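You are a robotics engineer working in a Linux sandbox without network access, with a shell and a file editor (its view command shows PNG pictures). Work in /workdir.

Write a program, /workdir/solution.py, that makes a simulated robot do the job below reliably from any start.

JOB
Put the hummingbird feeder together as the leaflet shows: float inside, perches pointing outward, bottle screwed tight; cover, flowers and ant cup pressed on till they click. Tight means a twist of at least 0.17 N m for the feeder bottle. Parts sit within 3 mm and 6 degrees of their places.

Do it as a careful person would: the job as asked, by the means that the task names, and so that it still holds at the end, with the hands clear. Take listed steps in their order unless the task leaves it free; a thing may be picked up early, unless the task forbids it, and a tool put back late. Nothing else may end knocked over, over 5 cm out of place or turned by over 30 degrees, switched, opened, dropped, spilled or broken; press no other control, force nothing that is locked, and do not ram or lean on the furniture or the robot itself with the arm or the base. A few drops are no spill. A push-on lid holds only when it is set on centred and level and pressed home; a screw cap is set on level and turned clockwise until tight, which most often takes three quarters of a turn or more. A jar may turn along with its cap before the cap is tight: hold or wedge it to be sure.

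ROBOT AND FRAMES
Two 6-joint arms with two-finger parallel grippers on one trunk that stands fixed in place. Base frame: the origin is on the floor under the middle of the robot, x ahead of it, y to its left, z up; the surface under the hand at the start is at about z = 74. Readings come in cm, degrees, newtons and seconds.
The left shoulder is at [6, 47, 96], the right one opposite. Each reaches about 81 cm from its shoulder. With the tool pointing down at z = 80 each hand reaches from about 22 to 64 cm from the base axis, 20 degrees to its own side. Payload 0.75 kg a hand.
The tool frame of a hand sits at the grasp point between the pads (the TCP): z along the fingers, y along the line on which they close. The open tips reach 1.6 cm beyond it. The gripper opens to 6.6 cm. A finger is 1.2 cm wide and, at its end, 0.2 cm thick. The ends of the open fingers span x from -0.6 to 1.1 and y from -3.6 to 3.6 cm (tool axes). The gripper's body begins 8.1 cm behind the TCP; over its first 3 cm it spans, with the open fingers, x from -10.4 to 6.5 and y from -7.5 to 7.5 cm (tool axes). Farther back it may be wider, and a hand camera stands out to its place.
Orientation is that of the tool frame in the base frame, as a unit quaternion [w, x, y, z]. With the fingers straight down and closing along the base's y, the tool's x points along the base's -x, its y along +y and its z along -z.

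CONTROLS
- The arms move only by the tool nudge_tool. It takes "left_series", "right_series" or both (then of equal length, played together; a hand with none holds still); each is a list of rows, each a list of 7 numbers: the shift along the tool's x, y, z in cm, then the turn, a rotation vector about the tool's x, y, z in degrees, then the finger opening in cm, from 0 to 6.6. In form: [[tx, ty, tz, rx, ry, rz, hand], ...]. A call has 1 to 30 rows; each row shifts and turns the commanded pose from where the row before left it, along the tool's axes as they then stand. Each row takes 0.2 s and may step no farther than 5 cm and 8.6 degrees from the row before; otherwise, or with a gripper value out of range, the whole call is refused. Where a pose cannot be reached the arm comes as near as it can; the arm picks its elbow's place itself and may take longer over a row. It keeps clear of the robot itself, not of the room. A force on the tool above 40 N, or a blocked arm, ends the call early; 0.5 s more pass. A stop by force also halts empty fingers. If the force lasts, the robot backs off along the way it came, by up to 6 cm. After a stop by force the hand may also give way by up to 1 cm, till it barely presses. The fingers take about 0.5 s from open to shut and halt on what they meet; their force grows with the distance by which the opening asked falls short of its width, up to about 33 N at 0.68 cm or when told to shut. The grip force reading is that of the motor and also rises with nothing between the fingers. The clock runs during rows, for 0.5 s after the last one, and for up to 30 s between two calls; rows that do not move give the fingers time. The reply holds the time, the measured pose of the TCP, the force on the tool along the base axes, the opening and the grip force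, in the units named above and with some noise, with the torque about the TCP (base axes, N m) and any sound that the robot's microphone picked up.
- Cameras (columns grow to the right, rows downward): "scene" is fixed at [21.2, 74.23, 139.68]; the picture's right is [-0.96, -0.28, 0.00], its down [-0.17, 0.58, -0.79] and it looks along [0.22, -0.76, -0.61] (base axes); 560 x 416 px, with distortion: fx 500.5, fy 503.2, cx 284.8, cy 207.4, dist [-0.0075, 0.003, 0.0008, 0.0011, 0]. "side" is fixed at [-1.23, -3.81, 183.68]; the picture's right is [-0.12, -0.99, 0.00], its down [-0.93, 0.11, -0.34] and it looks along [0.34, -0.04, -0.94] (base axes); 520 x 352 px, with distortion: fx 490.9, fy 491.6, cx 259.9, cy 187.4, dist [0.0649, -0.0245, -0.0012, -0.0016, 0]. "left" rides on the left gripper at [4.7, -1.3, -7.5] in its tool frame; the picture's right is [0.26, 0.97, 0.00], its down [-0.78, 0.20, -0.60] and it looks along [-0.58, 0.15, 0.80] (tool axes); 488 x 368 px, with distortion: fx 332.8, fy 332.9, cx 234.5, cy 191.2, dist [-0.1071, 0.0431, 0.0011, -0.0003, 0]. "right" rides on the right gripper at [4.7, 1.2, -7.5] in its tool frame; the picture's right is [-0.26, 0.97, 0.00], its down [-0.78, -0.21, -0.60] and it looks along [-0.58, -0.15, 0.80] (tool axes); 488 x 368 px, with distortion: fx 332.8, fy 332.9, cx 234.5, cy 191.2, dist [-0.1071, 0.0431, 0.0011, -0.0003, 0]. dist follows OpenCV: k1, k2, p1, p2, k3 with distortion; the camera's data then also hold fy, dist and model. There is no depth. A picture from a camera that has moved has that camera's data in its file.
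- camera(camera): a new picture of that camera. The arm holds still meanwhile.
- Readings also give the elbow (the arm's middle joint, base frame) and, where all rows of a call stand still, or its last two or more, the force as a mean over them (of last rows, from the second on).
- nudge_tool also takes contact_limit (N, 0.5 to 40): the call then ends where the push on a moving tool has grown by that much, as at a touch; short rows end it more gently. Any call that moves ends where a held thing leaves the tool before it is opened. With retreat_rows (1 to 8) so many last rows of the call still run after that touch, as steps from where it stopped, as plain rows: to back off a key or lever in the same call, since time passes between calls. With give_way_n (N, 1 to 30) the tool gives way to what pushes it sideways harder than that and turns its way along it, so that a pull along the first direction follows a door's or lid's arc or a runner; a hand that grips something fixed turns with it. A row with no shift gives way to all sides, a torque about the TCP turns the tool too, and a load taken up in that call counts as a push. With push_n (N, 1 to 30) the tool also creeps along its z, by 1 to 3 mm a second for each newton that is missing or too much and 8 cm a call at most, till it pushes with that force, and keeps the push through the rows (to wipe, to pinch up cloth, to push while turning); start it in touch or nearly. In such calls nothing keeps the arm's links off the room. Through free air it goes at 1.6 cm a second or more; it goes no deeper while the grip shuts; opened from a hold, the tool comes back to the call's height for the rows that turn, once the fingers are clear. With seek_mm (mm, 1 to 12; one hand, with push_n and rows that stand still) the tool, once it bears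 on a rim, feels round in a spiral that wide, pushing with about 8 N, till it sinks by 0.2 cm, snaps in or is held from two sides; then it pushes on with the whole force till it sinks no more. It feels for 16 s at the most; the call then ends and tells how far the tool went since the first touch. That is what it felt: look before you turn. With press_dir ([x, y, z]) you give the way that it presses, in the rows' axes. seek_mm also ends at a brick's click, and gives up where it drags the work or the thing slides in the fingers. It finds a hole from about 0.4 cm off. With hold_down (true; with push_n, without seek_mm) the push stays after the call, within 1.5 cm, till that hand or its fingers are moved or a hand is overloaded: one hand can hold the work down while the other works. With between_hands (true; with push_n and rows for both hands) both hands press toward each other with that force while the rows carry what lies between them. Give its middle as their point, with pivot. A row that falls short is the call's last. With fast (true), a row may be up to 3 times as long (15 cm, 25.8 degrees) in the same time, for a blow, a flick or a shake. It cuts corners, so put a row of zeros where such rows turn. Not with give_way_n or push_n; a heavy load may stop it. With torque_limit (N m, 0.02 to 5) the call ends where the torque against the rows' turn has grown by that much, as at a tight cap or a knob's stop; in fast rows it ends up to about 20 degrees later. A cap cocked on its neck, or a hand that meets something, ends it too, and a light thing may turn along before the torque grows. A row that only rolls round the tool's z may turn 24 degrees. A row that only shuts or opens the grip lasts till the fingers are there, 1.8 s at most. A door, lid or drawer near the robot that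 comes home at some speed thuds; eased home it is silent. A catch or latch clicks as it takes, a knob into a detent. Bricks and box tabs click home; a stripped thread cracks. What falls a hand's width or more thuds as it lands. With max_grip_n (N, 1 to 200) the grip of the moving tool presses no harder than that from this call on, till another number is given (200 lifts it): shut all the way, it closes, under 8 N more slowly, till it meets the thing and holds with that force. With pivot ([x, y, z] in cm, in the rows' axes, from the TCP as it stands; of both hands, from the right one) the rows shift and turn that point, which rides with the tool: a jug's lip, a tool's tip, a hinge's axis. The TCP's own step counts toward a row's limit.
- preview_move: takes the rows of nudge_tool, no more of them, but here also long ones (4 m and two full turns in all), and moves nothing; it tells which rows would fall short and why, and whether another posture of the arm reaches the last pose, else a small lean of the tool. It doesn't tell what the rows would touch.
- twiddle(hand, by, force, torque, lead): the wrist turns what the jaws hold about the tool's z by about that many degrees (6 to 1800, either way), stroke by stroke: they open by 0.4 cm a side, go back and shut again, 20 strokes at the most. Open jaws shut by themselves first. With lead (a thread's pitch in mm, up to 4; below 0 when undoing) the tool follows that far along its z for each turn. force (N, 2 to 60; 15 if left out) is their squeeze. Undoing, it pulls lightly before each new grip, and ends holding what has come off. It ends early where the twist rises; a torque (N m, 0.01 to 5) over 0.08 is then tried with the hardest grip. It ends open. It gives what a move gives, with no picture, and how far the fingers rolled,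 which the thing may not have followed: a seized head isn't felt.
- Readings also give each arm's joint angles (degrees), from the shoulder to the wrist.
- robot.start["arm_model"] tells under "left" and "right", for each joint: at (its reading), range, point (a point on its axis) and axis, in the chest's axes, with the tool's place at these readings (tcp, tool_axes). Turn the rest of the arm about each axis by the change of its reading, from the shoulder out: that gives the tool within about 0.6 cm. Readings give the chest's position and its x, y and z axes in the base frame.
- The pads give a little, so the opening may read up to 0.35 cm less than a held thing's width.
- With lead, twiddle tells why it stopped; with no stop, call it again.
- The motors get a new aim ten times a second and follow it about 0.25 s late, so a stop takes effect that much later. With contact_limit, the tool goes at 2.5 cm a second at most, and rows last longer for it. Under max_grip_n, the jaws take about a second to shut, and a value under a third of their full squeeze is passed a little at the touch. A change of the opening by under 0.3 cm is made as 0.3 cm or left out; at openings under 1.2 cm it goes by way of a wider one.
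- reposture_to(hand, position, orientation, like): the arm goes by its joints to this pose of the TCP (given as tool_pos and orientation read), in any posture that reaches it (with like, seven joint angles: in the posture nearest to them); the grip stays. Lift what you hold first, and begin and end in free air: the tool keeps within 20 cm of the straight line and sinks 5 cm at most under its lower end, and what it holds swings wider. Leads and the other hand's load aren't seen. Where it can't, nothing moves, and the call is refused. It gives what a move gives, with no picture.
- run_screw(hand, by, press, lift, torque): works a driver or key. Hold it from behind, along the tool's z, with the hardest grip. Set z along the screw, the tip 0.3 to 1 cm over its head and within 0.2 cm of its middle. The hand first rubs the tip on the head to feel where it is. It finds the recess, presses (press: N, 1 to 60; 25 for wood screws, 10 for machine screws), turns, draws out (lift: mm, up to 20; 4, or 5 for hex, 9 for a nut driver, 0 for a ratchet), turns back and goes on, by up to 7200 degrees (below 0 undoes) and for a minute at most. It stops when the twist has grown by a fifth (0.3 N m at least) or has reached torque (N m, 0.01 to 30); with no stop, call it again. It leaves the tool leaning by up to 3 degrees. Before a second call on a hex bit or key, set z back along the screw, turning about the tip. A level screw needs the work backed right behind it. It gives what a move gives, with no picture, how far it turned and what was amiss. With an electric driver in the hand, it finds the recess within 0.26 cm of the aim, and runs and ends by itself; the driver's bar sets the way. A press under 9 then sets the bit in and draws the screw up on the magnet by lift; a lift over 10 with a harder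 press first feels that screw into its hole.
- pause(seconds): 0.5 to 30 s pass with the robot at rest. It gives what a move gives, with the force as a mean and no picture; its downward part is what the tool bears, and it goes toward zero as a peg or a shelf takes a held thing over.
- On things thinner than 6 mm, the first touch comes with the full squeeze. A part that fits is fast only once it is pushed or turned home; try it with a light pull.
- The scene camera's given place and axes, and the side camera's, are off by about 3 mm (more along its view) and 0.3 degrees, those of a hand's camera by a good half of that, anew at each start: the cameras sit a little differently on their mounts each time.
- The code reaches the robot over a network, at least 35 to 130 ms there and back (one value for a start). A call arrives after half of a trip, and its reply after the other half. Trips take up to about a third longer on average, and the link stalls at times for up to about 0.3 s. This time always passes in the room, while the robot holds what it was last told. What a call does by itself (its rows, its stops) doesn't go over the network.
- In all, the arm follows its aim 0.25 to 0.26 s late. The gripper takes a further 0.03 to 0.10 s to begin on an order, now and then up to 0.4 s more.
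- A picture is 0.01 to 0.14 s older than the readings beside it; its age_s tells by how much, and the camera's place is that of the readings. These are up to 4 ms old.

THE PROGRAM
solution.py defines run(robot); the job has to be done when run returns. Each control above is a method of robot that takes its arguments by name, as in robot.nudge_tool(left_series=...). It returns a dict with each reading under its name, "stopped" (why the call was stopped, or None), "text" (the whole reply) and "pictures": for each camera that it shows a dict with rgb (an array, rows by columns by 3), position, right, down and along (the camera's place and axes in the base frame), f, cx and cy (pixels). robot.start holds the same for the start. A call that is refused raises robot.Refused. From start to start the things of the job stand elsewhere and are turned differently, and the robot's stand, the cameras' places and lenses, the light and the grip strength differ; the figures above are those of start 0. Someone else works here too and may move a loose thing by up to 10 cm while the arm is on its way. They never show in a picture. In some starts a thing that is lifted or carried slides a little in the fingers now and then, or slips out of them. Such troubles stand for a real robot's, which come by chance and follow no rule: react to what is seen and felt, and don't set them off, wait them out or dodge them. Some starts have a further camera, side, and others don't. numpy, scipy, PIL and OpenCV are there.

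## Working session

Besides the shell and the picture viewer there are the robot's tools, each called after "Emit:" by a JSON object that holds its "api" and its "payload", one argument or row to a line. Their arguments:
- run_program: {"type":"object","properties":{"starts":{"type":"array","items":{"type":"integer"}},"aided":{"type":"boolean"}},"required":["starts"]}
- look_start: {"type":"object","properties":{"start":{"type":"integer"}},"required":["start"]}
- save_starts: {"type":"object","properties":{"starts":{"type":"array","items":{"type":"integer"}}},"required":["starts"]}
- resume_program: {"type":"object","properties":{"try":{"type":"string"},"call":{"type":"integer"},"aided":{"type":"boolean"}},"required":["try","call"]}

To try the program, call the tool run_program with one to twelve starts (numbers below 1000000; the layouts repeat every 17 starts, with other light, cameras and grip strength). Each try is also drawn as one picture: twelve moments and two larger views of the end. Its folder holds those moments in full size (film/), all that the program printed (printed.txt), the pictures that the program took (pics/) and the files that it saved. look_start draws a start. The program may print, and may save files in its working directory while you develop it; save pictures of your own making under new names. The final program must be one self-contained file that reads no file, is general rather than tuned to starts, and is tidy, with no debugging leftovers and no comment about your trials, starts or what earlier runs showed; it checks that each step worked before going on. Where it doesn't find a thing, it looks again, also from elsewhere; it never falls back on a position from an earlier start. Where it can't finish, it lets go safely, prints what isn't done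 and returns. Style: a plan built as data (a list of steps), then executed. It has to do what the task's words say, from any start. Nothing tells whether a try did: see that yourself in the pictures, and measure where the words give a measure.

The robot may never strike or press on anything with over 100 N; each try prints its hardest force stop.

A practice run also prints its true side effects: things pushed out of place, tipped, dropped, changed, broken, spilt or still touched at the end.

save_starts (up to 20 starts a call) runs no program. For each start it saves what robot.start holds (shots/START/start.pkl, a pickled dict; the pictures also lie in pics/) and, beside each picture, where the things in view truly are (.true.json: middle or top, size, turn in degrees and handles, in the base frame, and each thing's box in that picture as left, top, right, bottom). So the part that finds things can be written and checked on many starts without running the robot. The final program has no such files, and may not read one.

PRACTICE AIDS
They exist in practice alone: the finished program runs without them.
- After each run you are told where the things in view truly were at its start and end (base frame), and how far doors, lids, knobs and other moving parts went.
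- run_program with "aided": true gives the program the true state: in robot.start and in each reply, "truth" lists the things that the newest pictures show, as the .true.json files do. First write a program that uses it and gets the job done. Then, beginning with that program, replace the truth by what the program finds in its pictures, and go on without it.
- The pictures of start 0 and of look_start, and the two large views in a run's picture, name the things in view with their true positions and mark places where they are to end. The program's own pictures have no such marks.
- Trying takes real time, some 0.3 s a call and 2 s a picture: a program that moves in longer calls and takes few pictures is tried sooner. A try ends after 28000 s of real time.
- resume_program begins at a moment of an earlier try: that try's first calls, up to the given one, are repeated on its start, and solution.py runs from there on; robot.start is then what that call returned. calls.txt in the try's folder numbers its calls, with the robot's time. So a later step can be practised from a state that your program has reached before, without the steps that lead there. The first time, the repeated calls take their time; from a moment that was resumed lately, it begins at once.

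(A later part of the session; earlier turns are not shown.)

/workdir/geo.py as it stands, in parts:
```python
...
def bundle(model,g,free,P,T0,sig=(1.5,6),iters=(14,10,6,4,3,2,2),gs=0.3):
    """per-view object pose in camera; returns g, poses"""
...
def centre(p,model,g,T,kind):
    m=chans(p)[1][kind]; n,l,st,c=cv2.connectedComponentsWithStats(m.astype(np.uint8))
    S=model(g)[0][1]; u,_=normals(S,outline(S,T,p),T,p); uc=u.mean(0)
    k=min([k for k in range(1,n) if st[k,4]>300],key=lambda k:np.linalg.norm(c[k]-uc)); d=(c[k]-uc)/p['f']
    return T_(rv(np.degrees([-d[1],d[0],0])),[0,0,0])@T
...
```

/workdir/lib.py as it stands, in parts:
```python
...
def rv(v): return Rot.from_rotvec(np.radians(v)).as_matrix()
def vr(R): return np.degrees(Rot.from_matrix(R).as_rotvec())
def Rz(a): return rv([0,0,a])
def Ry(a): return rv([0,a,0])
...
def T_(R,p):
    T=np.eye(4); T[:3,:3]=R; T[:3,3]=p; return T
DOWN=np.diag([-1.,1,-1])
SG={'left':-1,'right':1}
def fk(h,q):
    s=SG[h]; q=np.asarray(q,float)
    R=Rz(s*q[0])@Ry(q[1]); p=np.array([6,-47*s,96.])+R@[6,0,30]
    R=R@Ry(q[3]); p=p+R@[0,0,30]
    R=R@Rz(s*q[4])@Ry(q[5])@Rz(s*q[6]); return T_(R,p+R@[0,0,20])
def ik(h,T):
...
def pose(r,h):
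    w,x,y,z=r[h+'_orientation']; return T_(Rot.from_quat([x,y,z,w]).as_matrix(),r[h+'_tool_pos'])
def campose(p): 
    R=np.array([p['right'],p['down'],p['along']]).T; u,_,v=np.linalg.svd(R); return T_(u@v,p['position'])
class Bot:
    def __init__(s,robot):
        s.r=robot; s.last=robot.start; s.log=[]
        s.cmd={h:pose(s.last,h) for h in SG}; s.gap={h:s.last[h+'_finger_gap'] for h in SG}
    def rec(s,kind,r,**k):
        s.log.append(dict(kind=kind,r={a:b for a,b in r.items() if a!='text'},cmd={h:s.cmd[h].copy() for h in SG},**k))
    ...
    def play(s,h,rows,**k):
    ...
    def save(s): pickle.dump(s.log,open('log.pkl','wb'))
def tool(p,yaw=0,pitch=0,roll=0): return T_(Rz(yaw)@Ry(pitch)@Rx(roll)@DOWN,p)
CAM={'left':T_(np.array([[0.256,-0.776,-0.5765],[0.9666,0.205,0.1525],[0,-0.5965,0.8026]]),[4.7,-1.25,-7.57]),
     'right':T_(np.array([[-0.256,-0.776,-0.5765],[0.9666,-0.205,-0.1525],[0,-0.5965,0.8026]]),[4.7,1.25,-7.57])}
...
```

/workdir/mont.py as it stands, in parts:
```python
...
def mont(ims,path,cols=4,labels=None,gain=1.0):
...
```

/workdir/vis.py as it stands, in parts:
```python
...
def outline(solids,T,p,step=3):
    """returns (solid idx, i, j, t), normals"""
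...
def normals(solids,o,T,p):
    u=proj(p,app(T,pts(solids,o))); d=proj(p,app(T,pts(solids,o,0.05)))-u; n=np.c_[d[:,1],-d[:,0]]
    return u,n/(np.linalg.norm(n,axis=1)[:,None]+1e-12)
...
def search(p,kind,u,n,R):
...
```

```bash
cd /workdir && sed -i "s/s.gap={h:s.last\[h+'_finger_gap'\] for h in SG}/s.gap={h:min(6.6,s.last[h+'_finger_gap']) for h in SG}/" lib.py
cat > cal1.py <<'E'
from geo import *
import sys,io,contextlib
np.set_printoptions(precision=2,suppress=True,linewidth=200)
run=sys.argv[1]
L=pickle.load(open(f'runs/{run}/log.pkl','rb'))
GB=dict(r0=5.98,r=5.98,h=2.6,L=8.4,w=.89,l0=0.0,l1=1.8,s=7.5,sh=.445); GC=dict(r=6.2,z0=.65,z1=1.07,rn=1.8,hr=.414,hR=4.3,ri=1.405)
out=[]; ims=[]; prev=None
for e in L:
    if e['kind']=='nudge':
        ex=[(k,v) for k,v in e['r'].items() if 'reach' in k]
        if ex: print(ex)
        last=e
    if e['kind']!='pic' or e['tag'] not in('base','cover'): continue
    p=dict(e['r']['pictures'][e['cam']]); h=e['cam']; t=[t for t in e['r']['truth'] if t['name']=='feeder '+e['tag']]
    if not t: continue
    t=t[0]; W=T_(Rz(t['yaw']),t['centre'][:2]+[74]); model,g=(m_base,GB) if e['tag']=='base' else (m_cover,GC)
    T0=centre(p,model,g,np.linalg.inv(campose(p))@W,'red')
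    with contextlib.redirect_stdout(io.StringIO()): g,Ts=bundle(model,g,[],[p],[T0],iters=(20,14,10,6,4,3,2,2))
    T=Ts[0]; q=[]
    for kind,S in model(g):
        u,n=normals(S,outline(S,T,p,2),T,p); v,ok=search(p,kind,u,n,2); q.append((ok&(np.linalg.norm(u-v,axis=1)<.8)).mean())
    C=W@np.linalg.inv(T); C0=campose(p); Tt=C@np.linalg.inv(CAM[h]); Tr=C0@np.linalg.inv(CAM[h])
    qs=np.array(e['read'][h+'_joint angles']); qt=ik(h,Tt); qr=ik(h,Tr)
    # direction of last joint motion
    r=last['rows'][-1]; qc=ik(h,e['cmd'][h]); qp=ik(h,e['cmd'][h]@np.linalg.inv(T_(rv(r[3:6]),r[:3])))
    out.append(dict(h=h,tag=e['tag'],TcO=T,C0=C0,W=W,q=qr,qual=q,dq=qc-qp,qc=qc))
    I=[0,1,3,4,5,6]
    print(h[0],e['tag'][0],np.round(q,1),'q',qr[I].round(0),'true-read',(qt-qr)[I].round(1) if qt is not None else None,'read-cmd',(qr-qc)[I].round(1),''.join('+' if x>0 else '-' for x in (qc-qp)[I]))
pickle.dump(out,open(f'cal_{run}.pkl','wb'))
E
OMP_NUM_THREADS=1 python3 cal1.py 004_start13
```

```text
r b [0.9 1. ] q [ 62.  26.  87.  -1.  68. -29.] true-read [-1.8 -0.3  0.3  3.6  1.  -3.5] read-cmd [-0.  -0.6  0.4 -0.1  0.1  0.3] ++----
r b [0.8 0.7] q [50. 42. 73. 35. 74. 31.] true-read [-1.7 -0.2  0.2  3.5  1.3 -3.4] read-cmd [ 0.1 -0.2 -0.3 -0.7  0.2  0.1] -+-+++
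r b [0.9 0.8] q [ 44.  25.  94.  30.  70. -35.] true-read [-1.9 -0.2  0.3  3.7  1.3 -3.8] read-cmd [ 0.2  0.9 -0.2  0.1 -0.  -0. ] --+---
r b [0.8 0.8] q [68. 25. 87.  0. 70. 15.] true-read [-1.9 -0.5  0.6  3.8  0.8 -3.8] read-cmd [ 0.   0.8  0.5 -0.1  0.1 -0.2] ++---+
r b [0.8 0.8] q [ 67.  33.  82.  -9.  66. -26.] true-read [-1.7 -0.5  0.7  3.5  0.6 -3.4] read-cmd [ 0.3 -0.6  0.4 -0.2  0.3  0.5] -+----
r b [0.7 0.5] q [ 61.  34.  82.  -2.  62. -56.] true-read [-1.7 -0.3  0.2  3.4  1.1 -3.3] read-cmd [ 0.1 -0.5 -0.2 -0.6 -0.1  0.4] -+++--
r b [0.8 0.9] q [62. 43. 64.  3. 83. -7.] true-read [-1.8 -0.4  0.5  3.6  0.9 -3.7] read-cmd [-0.1 -0.6  0.6 -0.4 -0.2 -0.2] ++-+++
r b [0.9 0.7] q [ 66.  33.  74. -15.  78. -62.] true-read [-1.6 -0.3  0.2  3.3  1.1 -3.1] read-cmd [-0.   1.1 -0.2 -0.2  0.2  0.4] +-+---
r b [0.9 1. ] q [63. 44. 56.  4. 94.  3.] true-read [-1.8 -0.2  0.2  3.6  1.3 -3.5] read-cmd [ 0.2 -0.3 -0.  -0.5  0.2 -0.2] -+-+++
r b [0.9 1. ] q [ 77.  52.  48. -21. 101.  -5.] true-read [-1.8 -0.6  0.7  3.7  0.8 -3.5] read-cmd [ 0.1 -0.1 -0.5 -0.3  0.4  0.2] ++--+-
r b [0.8 0.8] q [ 66.  13. 116. -19.  35. -30.] true-read [-2.  -0.4  0.2  4.1  1.  -4.2] read-cmd [ 0.4  1.  -0.2 -1.2  0.1  1.5] --++--
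r b [0.9 0.8] q [ 66.  35.  68. -10.  86. -37.] true-read [-1.7 -0.6  0.8  3.3  0.6 -3.3] read-cmd [-0.1 -0.5  0.6 -0.2 -0.7  0.2] ++-++-
r b [0.8 0.8] q [63. 22. 96.  4. 58. -2.] true-read [-1.7 -0.5  0.7  3.5  0.6 -3.5] read-cmd [ 0.2  1.  -0.4 -0.5  0.2  0.5] --++-+
r b [0.8 0.8] q [69. 29. 79. -1. 74. 22.] true-read [-1.9 -0.5  0.6  3.7  0.9 -3.8] read-cmd [ 0.2 -0.7  0.6 -0.3 -0.3  0.1] ++--++
r b [0.8 0.7] q [ 44.   9. 122.  45.  47. -40.] true-read [-1.7 -0.6  0.5  3.4  1.2 -3.4] read-cmd [ 0.3  0.4 -0.2 -0.5 -0.   0.8] --++--
r b [0.9 0.8] q [61. 48. 48. 15. 96. 40.] true-read [-1.6 -0.4  0.5  3.4  1.  -3.5] read-cmd [ 0.1 -0.5  0.5 -0.1 -0.3  0.1] ++--++
r b [0.8 0.9] q [ 71.  50.  44.  -2.  84. 112.] true-read [-1.8 -0.7  0.9  3.8  0.8 -3.5] read-cmd [ 0.1  0.1 -0.5 -0.4  0.2 -0.1] ++---+
r b [0.8 1. ] q [ 71.  59.  21.  -8.  94. 148.] true-read [-1.9  0.9 -2.2  4.   2.5 -3.4] read-cmd [-0.1  1.4 -3.  -0.4  1.5 -0.2] ++--++
r b [0.9 0.9] q [ 61.  60.  22.  16. 100. 105.] true-read [-1.7 -0.7  1.1  3.6  0.8 -3.6] read-cmd [ 0.1  0.2 -0.2 -0.8 -0.2  0.4] -+-++-
r b [0.9 1. ] q [70. 43. 56.  3. 83. 78.] true-read [-1.7 -0.6  0.8  3.7  0.8 -3.6] read-cmd [ 0.2  1.3 -0.1 -0.2 -0.1  0.3] +-+---
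r b [0.8 0.7] q [ 72.  43.  66. -14.  62. 159.] true-read [-1.8 -0.2  0.   4.   1.3 -3.7] read-cmd [-0.1  1.5 -0.8 -0.5  0.6  0. ] +-+--+
r b [0.8 0.7] q [ 72.  62.  23.  -8.  95. 136.] true-read [-1.8 -0.2  0.   3.8  1.3 -3.3] read-cmd [ 0.1  1.3 -2.9 -0.7  1.6  0.3] ++-++-
r b [0.8 0.6] q [ 53.  57.  39.  26.  87. 119.] true-read [-1.6  0.4 -1.   3.5  2.  -3. ] read-cmd [-0.1  2.  -1.6 -0.7  0.8  0.8] --++--
r b [0.8 0.8] q [ 70.  49.  51.  -1.  78. 115.] true-read [-1.8 -0.7  0.9  3.9  0.7 -3.6] read-cmd [ 0.2  2.1 -1.2 -0.2  0.7  0.3] +-+---
r b [0.8 0.9] q [ 68.  57.  34.   1.  91. 114.] true-read [-1.7 -0.6  0.9  3.6  0.8 -3.4] read-cmd [ 0.1  0.  -0.3 -0.5  0.2  0.2] -+-++-
r b [0.8 0.8] q [74. 49. 52. -8. 94. 40.] true-read [-1.7 -0.6  0.8  3.5  0.8 -3.4] read-cmd [ 0.1  1.5 -0.5 -0.4 -0.1  0.6] +-+-+-
l b [0.7 0.7] q [62. 36. 80.  4. 68.  6.] true-read [ 0.1  0.2 -0.8 -1.9  2.2  0.4] read-cmd [ 0.  -0.2  0.3 -0.9  0.   0.8] ++-+--
l b [0.8 0.9] q [ 55.  33.  79.   0.  69. -88.] true-read [-0.1  0.3 -1.  -1.7  2.   0. ] read-cmd [ 0.2  1.4  0.3 -0.7 -0.2  0.6] ----+-
l b [0.8 0.7] q [  65.   46.   59.  -15.   80. -110.] true-read [ 0.3  0.6 -1.7 -2.   2.2  0.1] read-cmd [-0.1 -0.   0.2 -0.3  0.1  0.4] ++--+-
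l b [0.8 0.9] q [ 63.  30.  89.  -7.  61. -43.] true-read [-0.2 -0.  -0.5 -1.4  1.7 -0.5] read-cmd [ 0.2  1.4 -0.9 -0.8  0.6  0.3] --++-+
l b [0.9 0.8] q [ 48.  52.  45.  10.  96. -96.] true-read [-0.   1.7 -3.7 -1.8  3.5  0.7] read-cmd [ 0.1  0.  -0.2 -0.5 -0.2  0.6] -+-++-
l b [0.8 0.8] q [ 54.  21. 100.   1.  47. -84.] true-read [-0.3  0.1 -0.8 -1.3  2.2 -0.5] read-cmd [-0.   1.3 -1.  -0.7  0.6  0.6] +-+--+
l b [0.8 1. ] q [ 78.  34.  85. -29.  71.  -3.] true-read [ 0.2 -0.5  0.4 -1.9  0.9  0.3] read-cmd [-0.3  0.   0.2 -0.6 -0.  -0.1] ++--++
l b [0.8 0.9] q [69. 32. 74. -8. 86. -5.] true-read [ 0.2  0.3 -1.  -2.1  2.1  0.3] read-cmd [ 0.1  1.3  0.4 -1.   0.   0.3] ---++-
l b [0.8 0.7] q [63. 43. 55.  5. 97. 11.] true-read [ 0.4  0.5 -1.4 -2.2  2.3  0.7] read-cmd [ 0.1 -0.1  0.2 -1.  -0.1  0. ] -+-+++
l b [0.8 0.9] q [ 67.  20.  94. -11.  67. -26.] true-read [-0.1 -0.  -0.6 -1.6  1.7 -0.2] read-cmd [-0.   1.2 -0.2 -0.5 -0.   0.7] +-+---
l b [0.8 0.9] q [ 61.  11. 104.   8.  61.   1.] true-read [ 0.  -0.1 -0.4 -1.9  2.   0.3] read-cmd [ 0.4  1.  -0.4 -1.2  0.1  0.4] --++-+
l b [0.8 0.9] q [66. 22. 90. -2. 70.  1.] true-read [ 0.1  0.  -0.6 -1.9  2.   0.3] read-cmd [ 0.1 -0.6  1.2 -0.5 -0.8  0.6] ++--+-
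l b [0.7 0.7] q [ 71.  23.  99. -16.  54.   8.] true-read [ 0.1 -0.4  0.  -1.5  1.5 -0.2] read-cmd [-0.  -0.2 -0.4 -0.8  0.4  0.7] +++--+
l b [0.7 0.8] q [70. 35. 69.  1. 73. 85.] true-read [ 0.4  0.2 -0.8 -1.9  1.9  0.5] read-cmd [ 0.5 -0.3  0.5 -1.2  0.1  0.6] -+-+++
l b [0.9 0.9] q [ 71.  46.  48.  -1.  84. 114.] true-read [ 0.5  0.9 -2.  -2.   2.7  0.7] read-cmd [-0.1 -0.3  0.8 -0.7 -0.3 -0. ] ++--++
l b [0.8 1. ] q [66. 23. 89.  6. 65. 37.] true-read [ 0.2 -0.1 -0.3 -1.9  1.8  0.4] read-cmd [ 0.3  1.4 -0.4 -0.9  0.   0.6] --++--
l b [0.8 1. ] q [68. 34. 81. -1. 66. 46.] true-read [ 0.4 -0.1 -0.3 -2.1  1.7  0.6] read-cmd [-0.1 -0.1  0.6 -0.8 -0.3  0.4] ++--++
l b [1.  0.9] q [ 70.  51.  41.  -4.  86. 132.] true-read [ 0.5  1.1 -2.5 -2.1  2.8  0.6] read-cmd [-0.1  0.2 -0.  -0.6  0.2 -0.2] ++--++
l b [0.6 0.5] q [69. 46. 62. -1. 78. 77.] true-read [ 0.5  0.2 -0.7 -2.2  1.8  0.8] read-cmd [ 0.3  1.9 -1.1 -0.9  0.7  0.8] --++--
l b [0.6 0.5] q [61. 37. 80.  6. 68. -3.] true-read [ 0.2  0.2 -1.  -2.1  2.5  0.6] read-cmd [ 0.2  1.2 -0.  -0.7 -0.4  0.4] --++--
l b [0.8 0.9] q [ 53.   4. 124.  27.  39. -25.] true-read [-0.6  0.1 -0.6 -1.7  2.6 -0.2] read-cmd [ 0.3  0.6 -0.6 -1.1  0.1  0.6] --++--
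l b [0.8 0.8] q [  60.   39.   57.  -11.   86. -105.] true-read [ 0.2  0.8 -2.  -1.9  2.4  0.1] read-cmd [-0.1  0.  -0.1 -0.2  0.2  0.4] ++--+-
l b [0.9 1. ] q [ 65.  49.  36. -10. 116. -34.] true-read [ 0.3  0.1 -0.8 -2.2  1.5  0.4] read-cmd [ 0.1  0.  -0.1 -0.9 -0.2 -0.1] ++-+++
l b [0.9 0.8] q [ 69.  56.  40. -21. 102. -68.] true-read [ 0.2  1.  -2.6 -2.1  2.6 -0.3] read-cmd [-0.1  0.2 -1.1 -0.4  0.7  0.1] +++---
l b [0.8 0.9] q [ 44.  24. 104.  37.  56. -38.] true-read [-0.2  0.4 -1.  -2.3  2.7  0.8] read-cmd [ 0.1  0.7 -0.4 -0.8  0.1  0.4] --++-+
l b [0.8 1. ] q [71. 24. 81.  4. 74. 54.] true-read [ 0.3  0.  -0.4 -2.   1.8  0.5] read-cmd [ 0.2  0.5  0.8 -0.6 -0.5  0.3] ++--++
l c [0.9 0.7] q [ 42.  11. 120.   0.  37. 153.] true-read [ 0.5  0.6 -1.3 -2.2  2.4  0.9] read-cmd [ 0.1  0.7 -0.7 -0.3  0.2  0.3] --+--+
l c [1.  0.7] q [ 31.  24.  87.  18.  75. 125.] true-read [ 0.6  1.4 -2.5 -2.3  3.   1.6] read-cmd [ 0.1 -0.3  0.2 -0.3 -0.2  0. ] -+-++-
l c [1.  0.9] q [ 61.   0. 117.  -6.  68.  57.] true-read [ 0.3 -0.2 -0.1 -2.1  1.4  0.6] read-cmd [-0.2  0.4 -0.3 -0.4  0.3  0.5] +-+---
l c [1.  0.9] q [ 49.  10. 118.   1.  50.  85.] true-read [ 0.5  0.1 -0.5 -2.2  1.7  1. ] read-cmd [ 0.2 -0.7  0.3 -0.4  0.1  0.1] -+-+-+
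l c [1.  0.7] q [39. 40. 72. 13. 97. 80.] true-read [ 0.7  1.1 -2.4 -2.3  2.8  1.4] read-cmd [-0.1 -0.9  0.9 -0.4 -0.7 -0. ] -+-++-
l c [1.  0.9] q [ 61.  -2. 132. -13.  48.  60.] true-read [ 0.  -0.2 -0.  -1.8  1.2  0.2] read-cmd [-0.1  0.2 -0.2 -0.7  0.4  0.9] +-+---
l c [1.  0.8] q [ 28.  -9. 139.  46.  34.  66.] true-read [ 0.3  0.  -0.1 -2.   1.3  0.7] read-cmd [ 0.1  0.  -0.2 -0.5  0.1 -0.2] --++-+
l c [1.  0.7] q [ 35.   9. 120.  21.  46.  87.] true-read [ 0.8  0.4 -1.  -2.8  1.9  2.1] read-cmd [-0.2 -0.6  0.6  0.5 -0.5 -0.3] ++--++
l c [1.  0.8] q [ 66.   3. 117. -18.  52. 139.] true-read [ 0.5  0.4 -0.7 -1.8  1.8  0.7] read-cmd [-0.   0.6  0.7 -0.6 -0.2  0.6] +---++
l c [1.  0.7] q [ 19.   6. 123.  44.  51.  81.] true-read [ 0.3  0.6 -1.1 -2.5  2.1  1.5] read-cmd [ 0.2 -0.8 -0.2 -0.4 -0.   0.1] -+++--
l c [1.  0.7] q [ 31.  20.  88.  14.  72. 144.] true-read [ 0.6  1.6 -2.7 -2.2  3.1  1.3] read-cmd [-0.2 -0.5  0.5  0.2 -0.2 -0.5] ++--++
l c [0.9 0.7] q [ 38.  42.  63.   7.  93. 147.] true-read [ 0.5  1.2 -2.6 -2.1  2.8  1. ] read-cmd [ 0.1 -0.8  0.6 -0.1 -0.1 -0.1] ++--++
l c [1.  0.9] q [ 54.  16. 109.  -4.  64.  76.] true-read [ 0.5  0.1 -0.4 -2.2  1.6  1. ] read-cmd [-0.   0.6 -0.  -0.6 -0.3  0.3] +-+---
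l c [1.  0.9] q [ 46.   4. 112.   5.  73.  30.] true-read [ 0.1  0.  -0.4 -2.   1.6  0.5] read-cmd [-0.   0.4 -0.3 -0.3 -0.3  0.1] --+++-
```

```bash
cd /workdir && cat > cal2.py <<'E'
from lib import *
import sys
from scipy.optimize import least_squares
np.set_printoptions(precision=2,suppress=True,linewidth=200)
D=pickle.load(open(f'cal_{sys.argv[1]}.pkl','rb'))
I=[0,1,3,4,5,6]
def frames(h,q):
    s=SG[h]; out=[]; p=np.array([6,-47*s,96.]); R=Rz(s*q[0]); out.append((p,s*R[:,2]))
    R=R@Ry(q[1]); out.append((p,R[:,1])); p=p+R@[6,0,30]; R=R@Ry(q[3]); out.append((p,R[:,1])); p=p+R@[0,0,30]
    out.append((p,s*R[:,2])); R=R@Rz(s*q[4]); out.append((p,R[:,1])); R=R@Ry(q[5]); out.append((p,s*R[:,2])); R=R@Rz(s*q[6])
    return out,T_(R,p+R@[0,0,20])
def torque(h,q):
    F,T=frames(h,q); w=F[3][0]
    ms=[(1,0.8,F[1][0]*.4+F[2][0]*.6),(2,0.7,(F[2][0]+w)/2),(5,0.9,w+T[:3,:3]@[-1,0,8])]
    return np.array([sum(np.dot(a,np.cross((c-p)/100,[0,0,-9.8*m])) for j,m,c in ms if j>=i) for i,(p,a) in enumerate(F)])
for h in SG:
  E=[d for d in D if d['h']==h and min(d['qual'])>0.6]
  for d in E: d['tau']=torque(h,d['q'])
  for opts in ([],['mount'],['mount','sag'],['mount','sag','back'],['mount','sag','backg'],['mount','sag','lag'],['mount','sag','gain'],['mount','sag','len'],['mount','sag','back','backg','gain','len']):
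    n=6+12+6*len(opts)
    def res(x):
        o={k:x[18+6*i:24+6*i] for i,k in enumerate(opts)}; r=[]
        for d in E:
            dq=x[:6].copy()
            if 'sag' in o: dq+=o['sag']*d['tau']
            if 'back' in o: dq+=o['back']*np.sign(d['dq'][I])
            if 'backg' in o: dq+=o['backg']*np.tanh(d['tau']/.1)
            if 'lag' in o: dq+=o['lag']*(d['q']-d['qc'])[I]
            if 'gain' in o: dq+=o['gain']*np.sin(np.radians(d['q'][I]-[60,30,80,0,70,0]))
            q=d['q'].copy(); q[I]+=dq; T=fk(h,q)
            if 'len' in o:
                F,_=frames(h,q); l=o['len']; T[:3,3]+=l[0]*(F[2][0]-F[1][0])/30+l[1]*(F[3][0]-F[2][0])/30+l[2]*F[1][1]+l[3]*F[4][1]
            C=T@CAM[h]
            if 'mount' in o: C=C@T_(rv(o['mount'][3:]),o['mount'][:3])
            w=x[6:12] if d['tag']=='base' else x[12:18]
            P=np.linalg.inv(C)@d['W']@T_(rv(w[3:]),w[:3])
            r.append(np.r_[(P[:3,3]-d['TcO'][:3,3])/.03,vr(P[:3,:3]@d['TcO'][:3,:3].T)/.15])
        pr=np.r_[x[6:18]/np.tile([.03,.03,.03,.1,.1,.3],2),x[18:]/2]
        return np.r_[np.concatenate(r),pr]
    s=least_squares(res,np.zeros(n),loss='soft_l1'); r=s.fun[:6*len(E)].reshape(-1,6)*[.03,.03,.03,.15,.15,.15]
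    print(h,opts,'rms',np.sqrt((r**2).mean(0)).round(3).tolist(),'off',s.x[:6]); 
    if len(opts)>1: print('      ',{k:s.x[18+6*i:24+6*i].round(2).tolist() for i,k in enumerate(opts) if i>0 or len(opts)==2})
E
OMP_NUM_THREADS=1 python3 cal2.py 004_start13
```

```text
left [] rms [0.056, 0.056, 0.066, 0.245, 0.166, 0.083] off [ 0.3  -0.57  0.46 -1.92  0.9   1.37]
left ['mount'] rms [0.024, 0.028, 0.041, 0.163, 0.136, 0.057] off [ 0.27  0.05  0.11 -1.93  1.22  1.31]
left ['mount', 'sag'] rms [0.026, 0.027, 0.039, 0.162, 0.154, 0.062] off [ 0.27  0.55 -0.06 -1.92  1.24  1.3 ]
       {'mount': [0.05, 0.02, -0.31, -0.17, -0.07, -0.07], 'sag': [-0.0, -0.05, -0.03, -0.08, 0.03, -0.41]}
left ['mount', 'sag', 'back'] rms [0.025, 0.027, 0.039, 0.163, 0.152, 0.063] off [ 0.27  0.59 -0.09 -1.93  1.25  1.29]
       {'sag': [-0.0, -0.05, -0.03, -0.17, 0.05, -0.34], 'back': [0.0, 0.01, 0.0, -0.02, 0.0, -0.02]}
left ['mount', 'sag', 'backg'] rms [0.024, 0.027, 0.039, 0.162, 0.154, 0.065] off [ 0.27  0.57 -0.1  -1.92  1.25  1.29]
       {'sag': [0.0, -0.05, -0.03, 0.36, 0.23, -0.04], 'backg': [0.0, 0.0, -0.0, -0.08, -0.03, -0.05]}
left ['mount', 'sag', 'lag'] rms [0.025, 0.028, 0.039, 0.163, 0.154, 0.062] off [ 0.27  0.57 -0.04 -1.9   1.25  1.33]
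       {'sag': [0.0, -0.05, -0.05, -0.07, 0.07, -0.24], 'lag': [0.01, -0.0, 0.01, 0.04, -0.02, -0.05]}
left ['mount', 'sag', 'gain'] rms [0.026, 0.024, 0.039, 0.158, 0.147, 0.062] off [ 0.27  0.16 -0.47 -1.92  1.32  1.28]
       {'sag': [0.0, 0.01, 0.05, -0.14, -0.25, -0.33], 'gain': [0.1, -0.07, 0.24, -0.05, 0.0, 0.02]}
left ['mount', 'sag', 'len'] rms [0.024, 0.022, 0.037, 0.165, 0.136, 0.059] off [ 0.29 -0.06  0.05 -1.88  1.27  1.31]
       {'sag': [0.0, -0.0, 0.03, 0.05, -0.09, -0.09], 'len': [0.11, 0.19, 0.02, 0.03, 0.0, 0.0]}
left ['mount', 'sag', 'back', 'backg', 'gain', 'len'] rms [0.022, 0.018, 0.034, 0.164, 0.137, 0.065] off [ 0.29 -0.32  0.65 -1.86  1.27  1.31]
       {'sag': [0.0, 0.01, -0.07, 0.09, 0.11, -0.01], 'back': [0.0, 0.01, 0.0, -0.02, -0.01, -0.02], 'backg': [-0.0, -0.0, -0.0, -0.1, -0.04, 0.14], 'gain': [0.14, -0.34, -0.37, -0.28, -0.23, 0.04], 'len': [0.25, 0.25, 0.02, 0.03, 0.0, 0.0]}
right [] rms [0.028, 0.02, 0.046, 0.141, 0.155, 0.084] off [-1.64 -0.21  0.12  3.52  1.22 -2.92]
right ['mount'] rms [0.021, 0.017, 0.05, 0.109, 0.138, 0.06] off [-1.63 -0.26  0.13  3.49  1.22 -3.33]
right ['mount', 'sag'] rms [0.019, 0.02, 0.044, 0.106, 0.136, 0.058] off [-1.65 -0.54  0.67  3.51  1.2  -3.31]
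       {'mount': [-0.03, -0.05, 0.05, -0.02, -0.08, -0.05], 'sag': [-0.0, 0.02, -0.13, 0.06, -0.04, 0.02]}
right ['mount', 'sag', 'back'] rms [0.018, 0.019, 0.044, 0.107, 0.132, 0.056] off [-1.64 -0.57  0.68  3.51  1.19 -3.3 ]
       {'sag': [0.0, 0.03, -0.13, 0.05, 0.04, 0.2], 'back': [-0.0, 0.0, 0.0, -0.02, 0.01, -0.02]}
right ['mount', 'sag', 'backg'] rms [0.019, 0.02, 0.044, 0.106, 0.136, 0.059] off [-1.65 -0.54  0.67  3.51  1.2  -3.31]
       {'sag': [0.0, 0.02, -0.13, 0.06, -0.09, -0.01], 'backg': [-0.0, -0.0, 0.0, -0.0, 0.01, 0.01]}
right ['mount', 'sag', 'lag'] rms [0.02, 0.021, 0.037, 0.106, 0.133, 0.057] off [-1.66 -0.73  1.06  3.55  1.19 -3.28]
       {'sag': [-0.0, 0.04, -0.24, 0.09, -0.03, 0.02], 'lag': [0.05, 0.01, 0.05, 0.02, 0.09, -0.01]}
right ['mount', 'sag', 'gain'] rms [0.019, 0.018, 0.028, 0.109, 0.139, 0.065] off [-1.66 -2.16  1.56  3.53  1.27 -3.27]
       {'sag': [0.0, 0.23, -0.39, 0.16, 0.01, -0.11], 'gain': [0.14, -0.65, 0.22, 0.08, 0.15, -0.02]}
right ['mount', 'sag', 'len'] rms [0.021, 0.02, 0.038, 0.105, 0.14, 0.061] off [-1.57 -1.06  0.93  3.55  1.21 -3.24]
       {'sag': [0.0, 0.07, -0.16, 0.07, 0.04, 0.28], 'len': [-0.04, 0.11, -0.08, -0.0, 0.0, 0.0]}
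right ['mount', 'sag', 'back', 'backg', 'gain', 'len'] rms [0.019, 0.017, 0.025, 0.11, 0.135, 0.066] off [-1.61 -2.21  1.61  3.56  1.3  -3.26]
       {'sag': [0.0, 0.24, -0.41, 0.48, -0.21, -0.02], 'back': [-0.01, 0.01, 0.01, -0.02, 0.02, -0.02], 'backg': [-0.0, 0.0, -0.0, -0.04, 0.04, -0.0], 'gain': [0.21, -0.71, 0.25, 0.15, 0.15, 0.02], 'len': [0.02, -0.03, -0.07, -0.01, 0.0, 0.0]}
```

```bash
cd /workdir
cat >> lib.py <<'E'
def repost(b,h,T):
    x,y,z,w=Rot.from_matrix(T[:3,:3]).as_quat()
    r=b.r.reposture_to(hand=h,position=[float(v) for v in T[:3,3]],orientation=[float(v) for v in(w,x,y,z)],like=[float(v) for v in ik(h,T)])
    b.last=r; b.cmd[h]=T.copy(); b.rec('repost',r,h=h); return r
def row(A,B,g):
    d=np.linalg.inv(A)@B; return list(d[:3,3])+list(vr(d[:3,:3]))+[g]
E
cat > solution.py <<'E'
import sys; sys.path.insert(0,'/workdir')
from lib import *
def run(robot):
    b=Bot(robot)
    for h in ('right','left'):
        s=SG[h]
        for T in (tool([30,-38*s,92]),tool([34,-6*s,92],40*s),tool([45,-52*s,94],0,-20)):
            t=b.last['clock']; r=repost(b,h,T); print(h,r['clock']-t,[k for k in r if k not in robot.start])
            q0=ik(h,T); w=np.array([.5,1,0,1,1,1,1])
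            for k in [1,2,3,4,5,6,7,6,5,4,3,2,1,0,-1,-2,-3,-4,-5,-4,-3,-2,-1,0,1,2,3]:
                b.play(h,[row(b.cmd[h],fk(h,q0+w*0.35*k),6.6)]); b.log[-1]['k']=k
            for i in range(2): b.last=robot.pause(seconds=2); b.rec('pause',b.last,h=h)
        repost(b,h,tool([28,-55*s,100]))
    b.save()
E
```

```text
(no output)
```

Emit:
{"api": "run_program", "payload": {
  "starts": [13,2,8]
}}

```text
start 13: the program ran to its end; ended at 171 s after 182 calls; force stops 0; side effects: none; picture: runs/005_start13/film.png
truly, at the start (base frame, cm): feeder base middle [29.9, 0.7, 75.3], turned 114.0 degrees; feeder float middle [45.3, 10.7, 74.9], turned -96.0 degrees; feeder perch middle [40.7, -38.8, 74.5], turned 24.0 degrees; feeder perch middle [22.5, -24.1, 74.5], turned -88.0 degrees; feeder perch middle [23.0, -36.9, 74.5], turned 3.0 degrees; feeder perch middle [43.7, -30.2, 74.5], turned 171.0 degrees; feeder cover middle [32.9, 24.1, 75.5], turned 172.0 degrees; feeder flower middle [27.1, 45.8, 75.2], turned -110.0 degrees; feeder flower middle [21.9, 21.3, 75.2], turned 124.0 degrees; feeder flower middle [41.2, 41.8, 75.2], turned 88.0 degrees; feeder flower middle [46.1, 5.0, 75.2], turned 46.0 degrees; feeder bottle middle [46.4, -4.7, 76.6], turned -152.0 degrees; ant cup middle [62.2, -26.1, 75.9], turned 89.0 degrees; flower block middle [43.5, 29.0, 74.8], turned -90.0 degrees; bottle block middle [42.5, -16.0, 74.9], turned -90.0 degrees; perch block middle [28.5, -23.0, 74.9], turned -90.0 degrees
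truly, at the end (base frame, cm): feeder base middle [29.9, 0.7, 75.3], turned 114.0 degrees; feeder float middle [45.3, 10.7, 74.9], turned -96.0 degrees; feeder perch middle [40.7, -38.8, 74.5], turned 24.0 degrees; feeder perch middle [22.5, -24.1, 74.5], turned -88.0 degrees; feeder perch middle [23.0, -36.9, 74.5], turned 3.0 degrees; feeder perch middle [43.7, -30.2, 74.5], turned 171.0 degrees; feeder cover middle [32.9, 24.1, 75.5], turned 172.0 degrees; feeder flower middle [27.1, 45.8, 75.2], turned -110.0 degrees; feeder flower middle [21.9, 21.3, 75.2], turned 124.0 degrees; feeder flower middle [41.2, 41.8, 75.2], turned 88.0 degrees; feeder flower middle [46.1, 5.0, 75.2], turned 46.0 degrees; feeder bottle middle [46.4, -4.7, 76.6], turned -152.0 degrees; ant cup middle [62.2, -26.1, 75.9], turned 89.0 degrees; flower block middle [43.5, 29.0, 74.8], turned -90.0 degrees; perch block middle [28.5, -23.0, 74.9], turned -90.0 degrees
right 1.9 []
right 2.0 []
right 2.0 []
left 1.7999999999999972 []
left 2.0 []
left 2.0 []

start 2: the program ran to its end; ended at 177 s after 182 calls; force stops 0; side effects: none; picture: runs/005_start2/film.png
truly, at the start (base frame, cm): feeder base middle [37.4, 5.3, 75.3], turned -41.0 degrees; feeder float middle [26.9, 22.0, 74.9], turned 103.0 degrees; feeder perch middle [40.2, -13.2, 74.5], turned 153.0 degrees; feeder perch middle [26.5, -42.9, 74.5], turned -131.0 degrees; feeder perch middle [25.3, -23.2, 74.5], turned -164.0 degrees; feeder perch middle [25.5, -16.7, 74.5], turned -143.0 degrees; feeder cover middle [35.4, 36.1, 75.5], turned 20.0 degrees; feeder flower middle [59.1, 37.5, 75.2], turned -178.0 degrees; feeder flower middle [57.1, 33.1, 75.2], turned 2.0 degrees; feeder flower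 middle [37.0, 49.0, 75.2], turned -70.0 degrees; feeder flower middle [37.4, 22.8, 75.2], turned 157.0 degrees; feeder bottle middle [56.5, -25.8, 76.6], turned 93.0 degrees; ant cup middle [42.2, -25.0, 75.9], turned -108.0 degrees; bottle block middle [47.5, -16.0, 74.9], turned -90.0 degrees; perch block middle [33.5, -23.0, 74.9], turned -90.0 degrees; flower block middle [48.5, 29.0, 74.8], turned -90.0 degrees
truly, at the end (base frame, cm): feeder base middle [37.4, 5.3, 75.3], turned -41.0 degrees; feeder float middle [26.9, 22.0, 74.9], turned 103.0 degrees; feeder perch middle [40.2, -13.2, 74.5], turned 153.0 degrees; feeder perch middle [26.5, -42.9, 74.5], turned -131.0 degrees; feeder perch middle [25.3, -23.2, 74.5], turned -164.0 degrees; feeder perch middle [25.5, -16.7, 74.5], turned -143.0 degrees; feeder cover middle [35.4, 36.1, 75.5], turned 20.0 degrees; feeder flower middle [59.1, 37.5, 75.2], turned -178.0 degrees; feeder flower middle [57.1, 33.1, 75.2], turned 2.0 degrees; feeder flower middle [37.0, 49.0, 75.2], turned -70.0 degrees; feeder flower middle [37.4, 22.8, 75.2], turned 157.0 degrees; feeder bottle middle [56.5, -25.8, 76.6], turned 93.0 degrees; ant cup middle [42.2, -25.0, 75.9], turned -108.0 degrees; perch block middle [33.5, -23.0, 74.9], turned -90.0 degrees; flower block middle [48.5, 29.0, 74.8], turned -90.0 degrees
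right 1.8 []
right 2.0 []
right 2.1000000000000014 []
left 1.7000000000000028 []
left 2.0 []
left 2.0999999999999943 []

start 8: the program ran to its end; ended at 171 s after 182 calls; force stops 0; side effects: none; picture: runs/005_start8/film.png
truly, at the start (base frame, cm): feeder base middle [41.1, 2.2, 75.3], turned 107.0 degrees; feeder float middle [45.8, 16.4, 74.9], turned 2.0 degrees; feeder perch middle [56.7, 11.2, 74.5], turned 68.0 degrees; feeder perch middle [29.5, -17.9, 75.5], turned -52.0 degrees; feeder perch middle [40.1, -40.4, 74.5], turned 15.0 degrees; feeder perch middle [55.7, -24.3, 74.5], turned 150.0 degrees; feeder cover middle [34.9, 30.4, 75.5], turned -85.0 degrees; feeder flower middle [33.7, 18.0, 75.2], turned 107.0 degrees; feeder flower middle [35.7, 43.8, 75.2], turned -4.0 degrees; feeder flower middle [44.9, 35.3, 75.2], turned -63.0 degrees; feeder flower middle [63.8, 43.9, 75.2], turned -117.0 degrees; feeder bottle middle [57.5, -4.9, 76.6], turned 70.0 degrees; ant cup middle [59.2, -34.1, 75.9], turned 161.0 degrees; flower block middle [53.5, 29.0, 74.8], turned -90.0 degrees; perch block middle [36.4, -22.7, 74.9], turned -89.0 degrees; bottle block middle [52.5, -16.0, 74.9], turned -90.0 degrees
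truly, at the end (base frame, cm): feeder base middle [41.1, 2.2, 75.3], turned 107.0 degrees; feeder float middle [45.8, 16.4, 74.9], turned 2.0 degrees; feeder perch middle [56.7, 11.2, 74.5], turned 68.0 degrees; feeder perch middle [29.5, -17.9, 75.5], turned -52.0 degrees; feeder perch middle [40.1, -40.4, 74.5], turned 15.0 degrees; feeder perch middle [55.7, -24.3, 74.5], turned 150.0 degrees; feeder cover middle [34.9, 30.4, 75.5], turned -85.0 degrees; feeder flower middle [33.7, 18.0, 75.2], turned 107.0 degrees; feeder flower middle [35.7, 43.8, 75.2], turned -4.0 degrees; feeder flower middle [44.9, 35.3, 75.2], turned -63.0 degrees; feeder flower middle [63.8, 43.9, 75.2], turned -117.0 degrees; feeder bottle middle [57.5, -4.9, 76.6], turned 70.0 degrees; ant cup middle [59.2, -34.1, 75.9], turned 161.0 degrees; perch block middle [36.4, -22.7, 74.9], turned -89.0 degrees; flower block middle [53.5, 29.0, 74.8], turned -90.0 degrees
right 1.8 []
right 1.9000000000000021 []
right 2.0 []
left 1.7999999999999972 []
left 1.9000000000000057 []
left 2.1000000000000227 []
```

```bash
cd /workdir && python3 -c "import matplotlib" ; cat > plot.py <<'E'
import numpy as np, cv2
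COL=[(200,0,0),(0,150,0),(0,0,220),(200,120,0),(160,0,160),(0,150,150),(90,90,90),(0,0,0)]
def panel(curves,w=260,h=200,title='',lim=None):
    im=np.full((h,w,3),255,np.uint8); X=np.concatenate([c[0] for c in curves]); Y=np.concatenate([c[1] for c in curves])
    x0,x1,y0,y1=lim or (X.min(),X.max()+1e-6,Y.min(),Y.max()+1e-6)
    f=lambda x,y:(int(30+(x-x0)/(x1-x0)*(w-36)),int(h-14-(y-y0)/(y1-y0)*(h-30)))
    cv2.line(im,f(x0,0),f(x1,0),(200,200,200)); cv2.line(im,f(0,y0),f(0,y1),(200,200,200))
    for k,(x,y) in enumerate(curves):
        P=[f(a,b) for a,b in zip(x,y)]
        for a,b in zip(P,P[1:]): cv2.line(im,a,b,COL[k%8],1,cv2.LINE_AA)
        for a in P: cv2.circle(im,a,1,COL[k%8],-1)
    for t,p in ((title,(40,10)),('%.2g'%y1,(0,20)),('%.2g'%y0,(0,h-14)),('%.3g'%x0,(25,h-2)),('%.3g'%x1,(w-30,h-2))): cv2.putText(im,t,p,0,0.35,(0,0,0))
    return im
E
cat > fr1.py <<'E'
from lib import *; from plot import *; from mont import mont
np.set_printoptions(precision=2,suppress=True,linewidth=200)
I=[0,1,3,4,5,6]; ims=[]
for run in ('005_start13','005_start2','005_start8'):
    L=pickle.load(open(f'runs/{run}/log.pkl','rb')); G=[]
    for e in L:
        if e['kind']=='repost': G.append([])
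        h=e['h']; qc=ik(h,e['cmd'][h]); G[-1].append((qc,np.array(e['r'][h+'_joint angles'])))
    G=[np.array(g) for g in G if len(g)>5]
    for j in I: ims.append(panel([(g[:,0,j]-g[0,0,j],g[:,1,j]-g[0,0,j]) for g in G],title=f'{run} q{j+1}',lim=(-2,2.7,-2.5,3)))
    for g in G: d=(g[:,1]-g[:,0])[:,I]; print(run,g[0,0,I].round(0),'arrive',d[0],'up',d[6:8].mean(0),'down',d[17:20].mean(0),'creep',d[-1]-d[-3])
mont(ims,'view/a.png',6)
E
python3 fr1.py
```

```text
005_start13 [ 21. -12. 131.   0.  61.  21.] arrive [ 0.14  1.3  -0.2   0.    0.4  -0.06] up [-0.24  0.22 -0.12 -0.02 -0.28 -0.23] down [ 0.08  1.17  0.7   0.23  0.23 -0.02] creep [0.  0.1 0.1 0.  0.1 0. ]
005_start13 [56. 31. 72.  0. 77. 16.] arrive [ 0.03  0.33  1.01  0.   -0.44  0.13] up [-0.11  0.4   0.09 -0.32 -0.22 -0.04] down [0.13 2.23 0.81 0.07 0.16 0.13] creep [0.  0.1 0.1 0.  0.1 0. ]
005_start13 [ -9.  -1. 117.   4.  44. -11.] arrive [ 0.04  1.58 -0.05 -0.14  0.26 -0.07] up [-0.05  0.21 -0.02 -0.21 -0.16  0.06] down [ 0.14  1.48  0.72  0.1   0.43 -0.  ] creep [0.  0.1 0.1 0.  0.2 0.1]
005_start13 [ 21. -12. 131.  -0.  61.  21.] arrive [ 0.24  1.   -0.1   0.    0.1   0.04] up [-0.14  0.47 -0.27  0.08 -0.28 -0.18] down [ 0.14  0.9   0.94  0.23  0.13 -0.02] creep [0.2 0.  0.2 0.  0.  0.2]
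005_start13 [56. 31. 72. -0. 77. 16.] arrive [ 0.13  0.23  1.11 -0.1  -0.34  0.33] up [-0.21  0.45 -0.06 -0.02 -0.22 -0.19] down [ 0.03  2.06  0.88  0.3   0.19 -0.07] creep [0.1 0.1 0.1 0.  0.2 0.1]
005_start13 [ -9.  -1. 117.   4.  44. -11.] arrive [ 0.24  1.48 -0.15 -0.24  0.26  0.13] up [-0.2   0.31 -0.02 -0.06 -0.36 -0.34] down [0.24 1.28 1.02 0.1  0.23 0.1 ] creep [0.  0.2 0.  0.1 0.3 0. ]
005_start2 [ 21. -12. 131.   0.  61.  21.] arrive [ 0.34  1.2  -0.2   0.    0.3   0.24] up [-0.09  0.12 -0.12 -0.22 -0.23 -0.03] down [ 0.11  1.13  0.6   0.17  0.36 -0.02] creep [0.1 0.  0.1 0.  0.2 0.2]
005_start2 [56. 31. 72.  0. 77. 16.] arrive [ 0.03  0.43  0.71  0.1  -0.04  0.23] up [-0.21  0.4   0.19 -0.07 -0.27 -0.24] down [0.13 2.19 0.68 0.3  0.19 0.03] creep [ 0.2  0.   0.2 -0.1  0.   0.1]
005_start2 [ -9.  -1. 117.   4.  44. -11.] arrive [ 0.14  1.58 -0.25 -0.24  0.66  0.33] up [-0.15  0.16  0.08 -0.21 -0.16 -0.29] down [ 0.1   1.41  0.69 -0.1   0.4   0.1 ] creep [0.  0.  0.2 0.1 0.  0. ]
005_start2 [ 21. -12. 131.  -0.  61.  21.] arrive [ 0.14  1.3  -0.4   0.1   0.5   0.14] up [-0.09  0.07 -0.02  0.03 -0.28 -0.28] down [ 0.18  1.07  0.8   0.17  0.26 -0.02] creep [ 0.   0.   0.2  0.1  0.1 -0.1]
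005_start2 [56. 31. 72. -0. 77. 16.] arrive [ 0.13  0.23  1.01 -0.1  -0.44  0.13] up [-0.06  0.45  0.04 -0.22 -0.27 -0.14] down [0.23 2.29 0.58 0.07 0.36 0.13] creep [0.  0.  0.1 0.1 0.1 0. ]
005_start2 [ -9.  -1. 117.   4.  44. -11.] arrive [ 0.14  1.48 -0.15 -0.34  0.46  0.13] up [-0.15  0.11  0.08 -0.26 -0.21 -0.09] down [0.07 1.38 0.82 0.13 0.3  0.06] creep [0.1 0.1 0.1 0.  0.  0. ]
005_start8 [ 21. -12. 131.   0.  61.  21.] arrive [ 0.04  1.3  -0.2   0.2   0.2  -0.36] up [-0.34  0.07  0.03 -0.07 -0.18 -0.38] down [0.18 1.1  0.6  0.1  0.33 0.24] creep [0.1 0.1 0.1 0.  0.1 0. ]
005_start8 [56. 31. 72.  0. 77. 16.] arrive [-0.07  0.43  0.71  0.1  -0.14  0.03] up [-0.21  0.4   0.09 -0.02 -0.17 -0.24] down [0.16 2.26 0.41 0.17 0.32 0.06] creep [0.  0.1 0.  0.  0.1 0. ]
005_start8 [ -9.  -1. 117.   4.  44. -11.] arrive [ 0.14  1.48 -0.05 -0.04  0.16 -0.27] up [-0.1   0.31 -0.07 -0.21 -0.21 -0.04] down [ 0.07  1.38  0.89 -0.    0.13  0.03] creep [0.  0.1 0.1 0.  0.  0.1]
005_start8 [ 21. -12. 131.  -0.  61.  21.] arrive [ 0.04  1.   -0.1  -0.1   0.1  -0.06] up [ 0.11  0.17  0.18 -0.17 -0.38  0.02] down [ 0.04  0.97  0.74  0.3   0.23 -0.22] creep [0.3 0.  0.2 0.  0.  0.2]
005_start8 [56. 31. 72. -0. 77. 16.] arrive [ 0.03  0.33  1.01  0.1  -0.34  0.03] up [-0.31  0.5   0.04 -0.02 -0.32 -0.29] down [0.26 2.13 0.58 0.07 0.16 0.26] creep [0.1 0.1 0.1 0.1 0.  0. ]
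005_start8 [ -9.  -1. 117.   4.  44. -11.] arrive [ 0.24  1.58 -0.25 -0.24  0.46  0.33] up [-0.15  0.16  0.13 -0.31 -0.06 -0.04] down [ 0.2   1.41  0.72 -0.1   0.43  0.23] creep [0.  0.  0.1 0.1 0.1 0. ]Traceback (most recent call last):
  File "<string>", line 1, in <module>
    import matplotlib
ModuleNotFoundError: No module named 'matplotlib'
```

View /workdir/view/a.png

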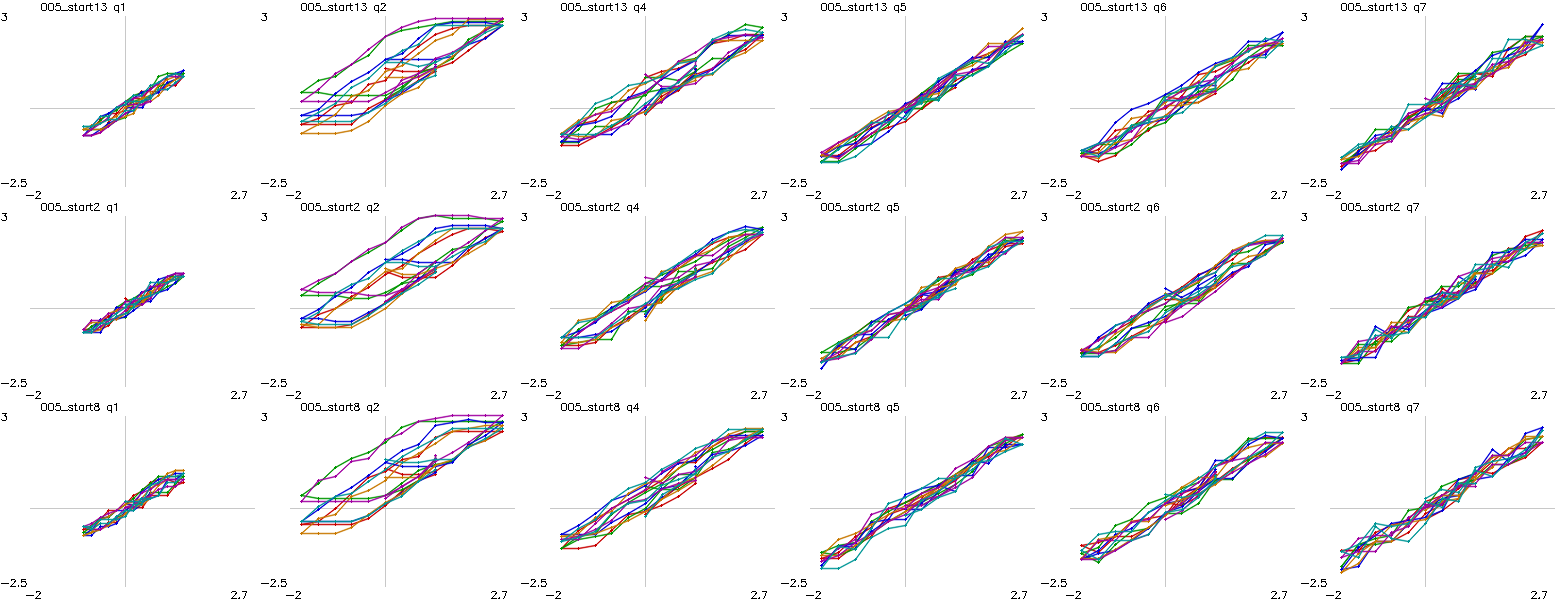

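```bash
cd /workdir && cat > fr2.py <<'E'
from lib import *; from plot import *; from mont import mont
from scipy.optimize import least_squares
np.set_printoptions(precision=3,suppress=True,linewidth=200)
I=[0,1,3,4,5,6]; ims=[]
P=[];O=[];Q=[];QI=[]
L=pickle.load(open(f'runs/005_start13/log.pkl','rb'))
for e in L[:80]:
    r=e['r']; P.append(r['left_tool_pos']); O.append(vr(pose(r,'left')[:3,:3]@DOWN)); Q.append(r['left_joint angles']); QI.append(ik('left',pose(r,'left')))
for a in (P,O,Q,QI): print(np.std(np.diff(a,axis=0),0)/1.41, np.array(a)[-1]-np.array(a)[0])
for run in ('005_start13',):
    L=pickle.load(open(f'runs/{run}/log.pkl','rb')); G=[]
    for e in L:
        if e['kind']=='repost': G.append([])
        h=e['h']; qc=ik(h,e['cmd'][h]); G[-1].append((qc,ik(h,pose(e['r'],h))))
    G=[np.array(g) for g in G if len(g)>5]
    for j in I: ims.append(panel([(g[:,0,j]-g[0,0,j],g[:,1,j]-g[:,0,j]) for g in G],400,260,title=f'{run} q{j+1}'))
mont(ims,'view/a.png',3)
E
python3 fr2.py
```

```text
[0.    0.002 0.001] [0.   0.04 0.03]
[0. 0. 0.] [0. 0. 0.]
[0.008 0.    0.    0.    0.    0.008 0.   ] [-0.1  0.   0.   0.   0.   0.1  0. ]
[0.002 0.002 0.    0.004 0.    0.003 0.002] [-0.045 -0.05   0.     0.014 -0.001  0.035 -0.045]
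```

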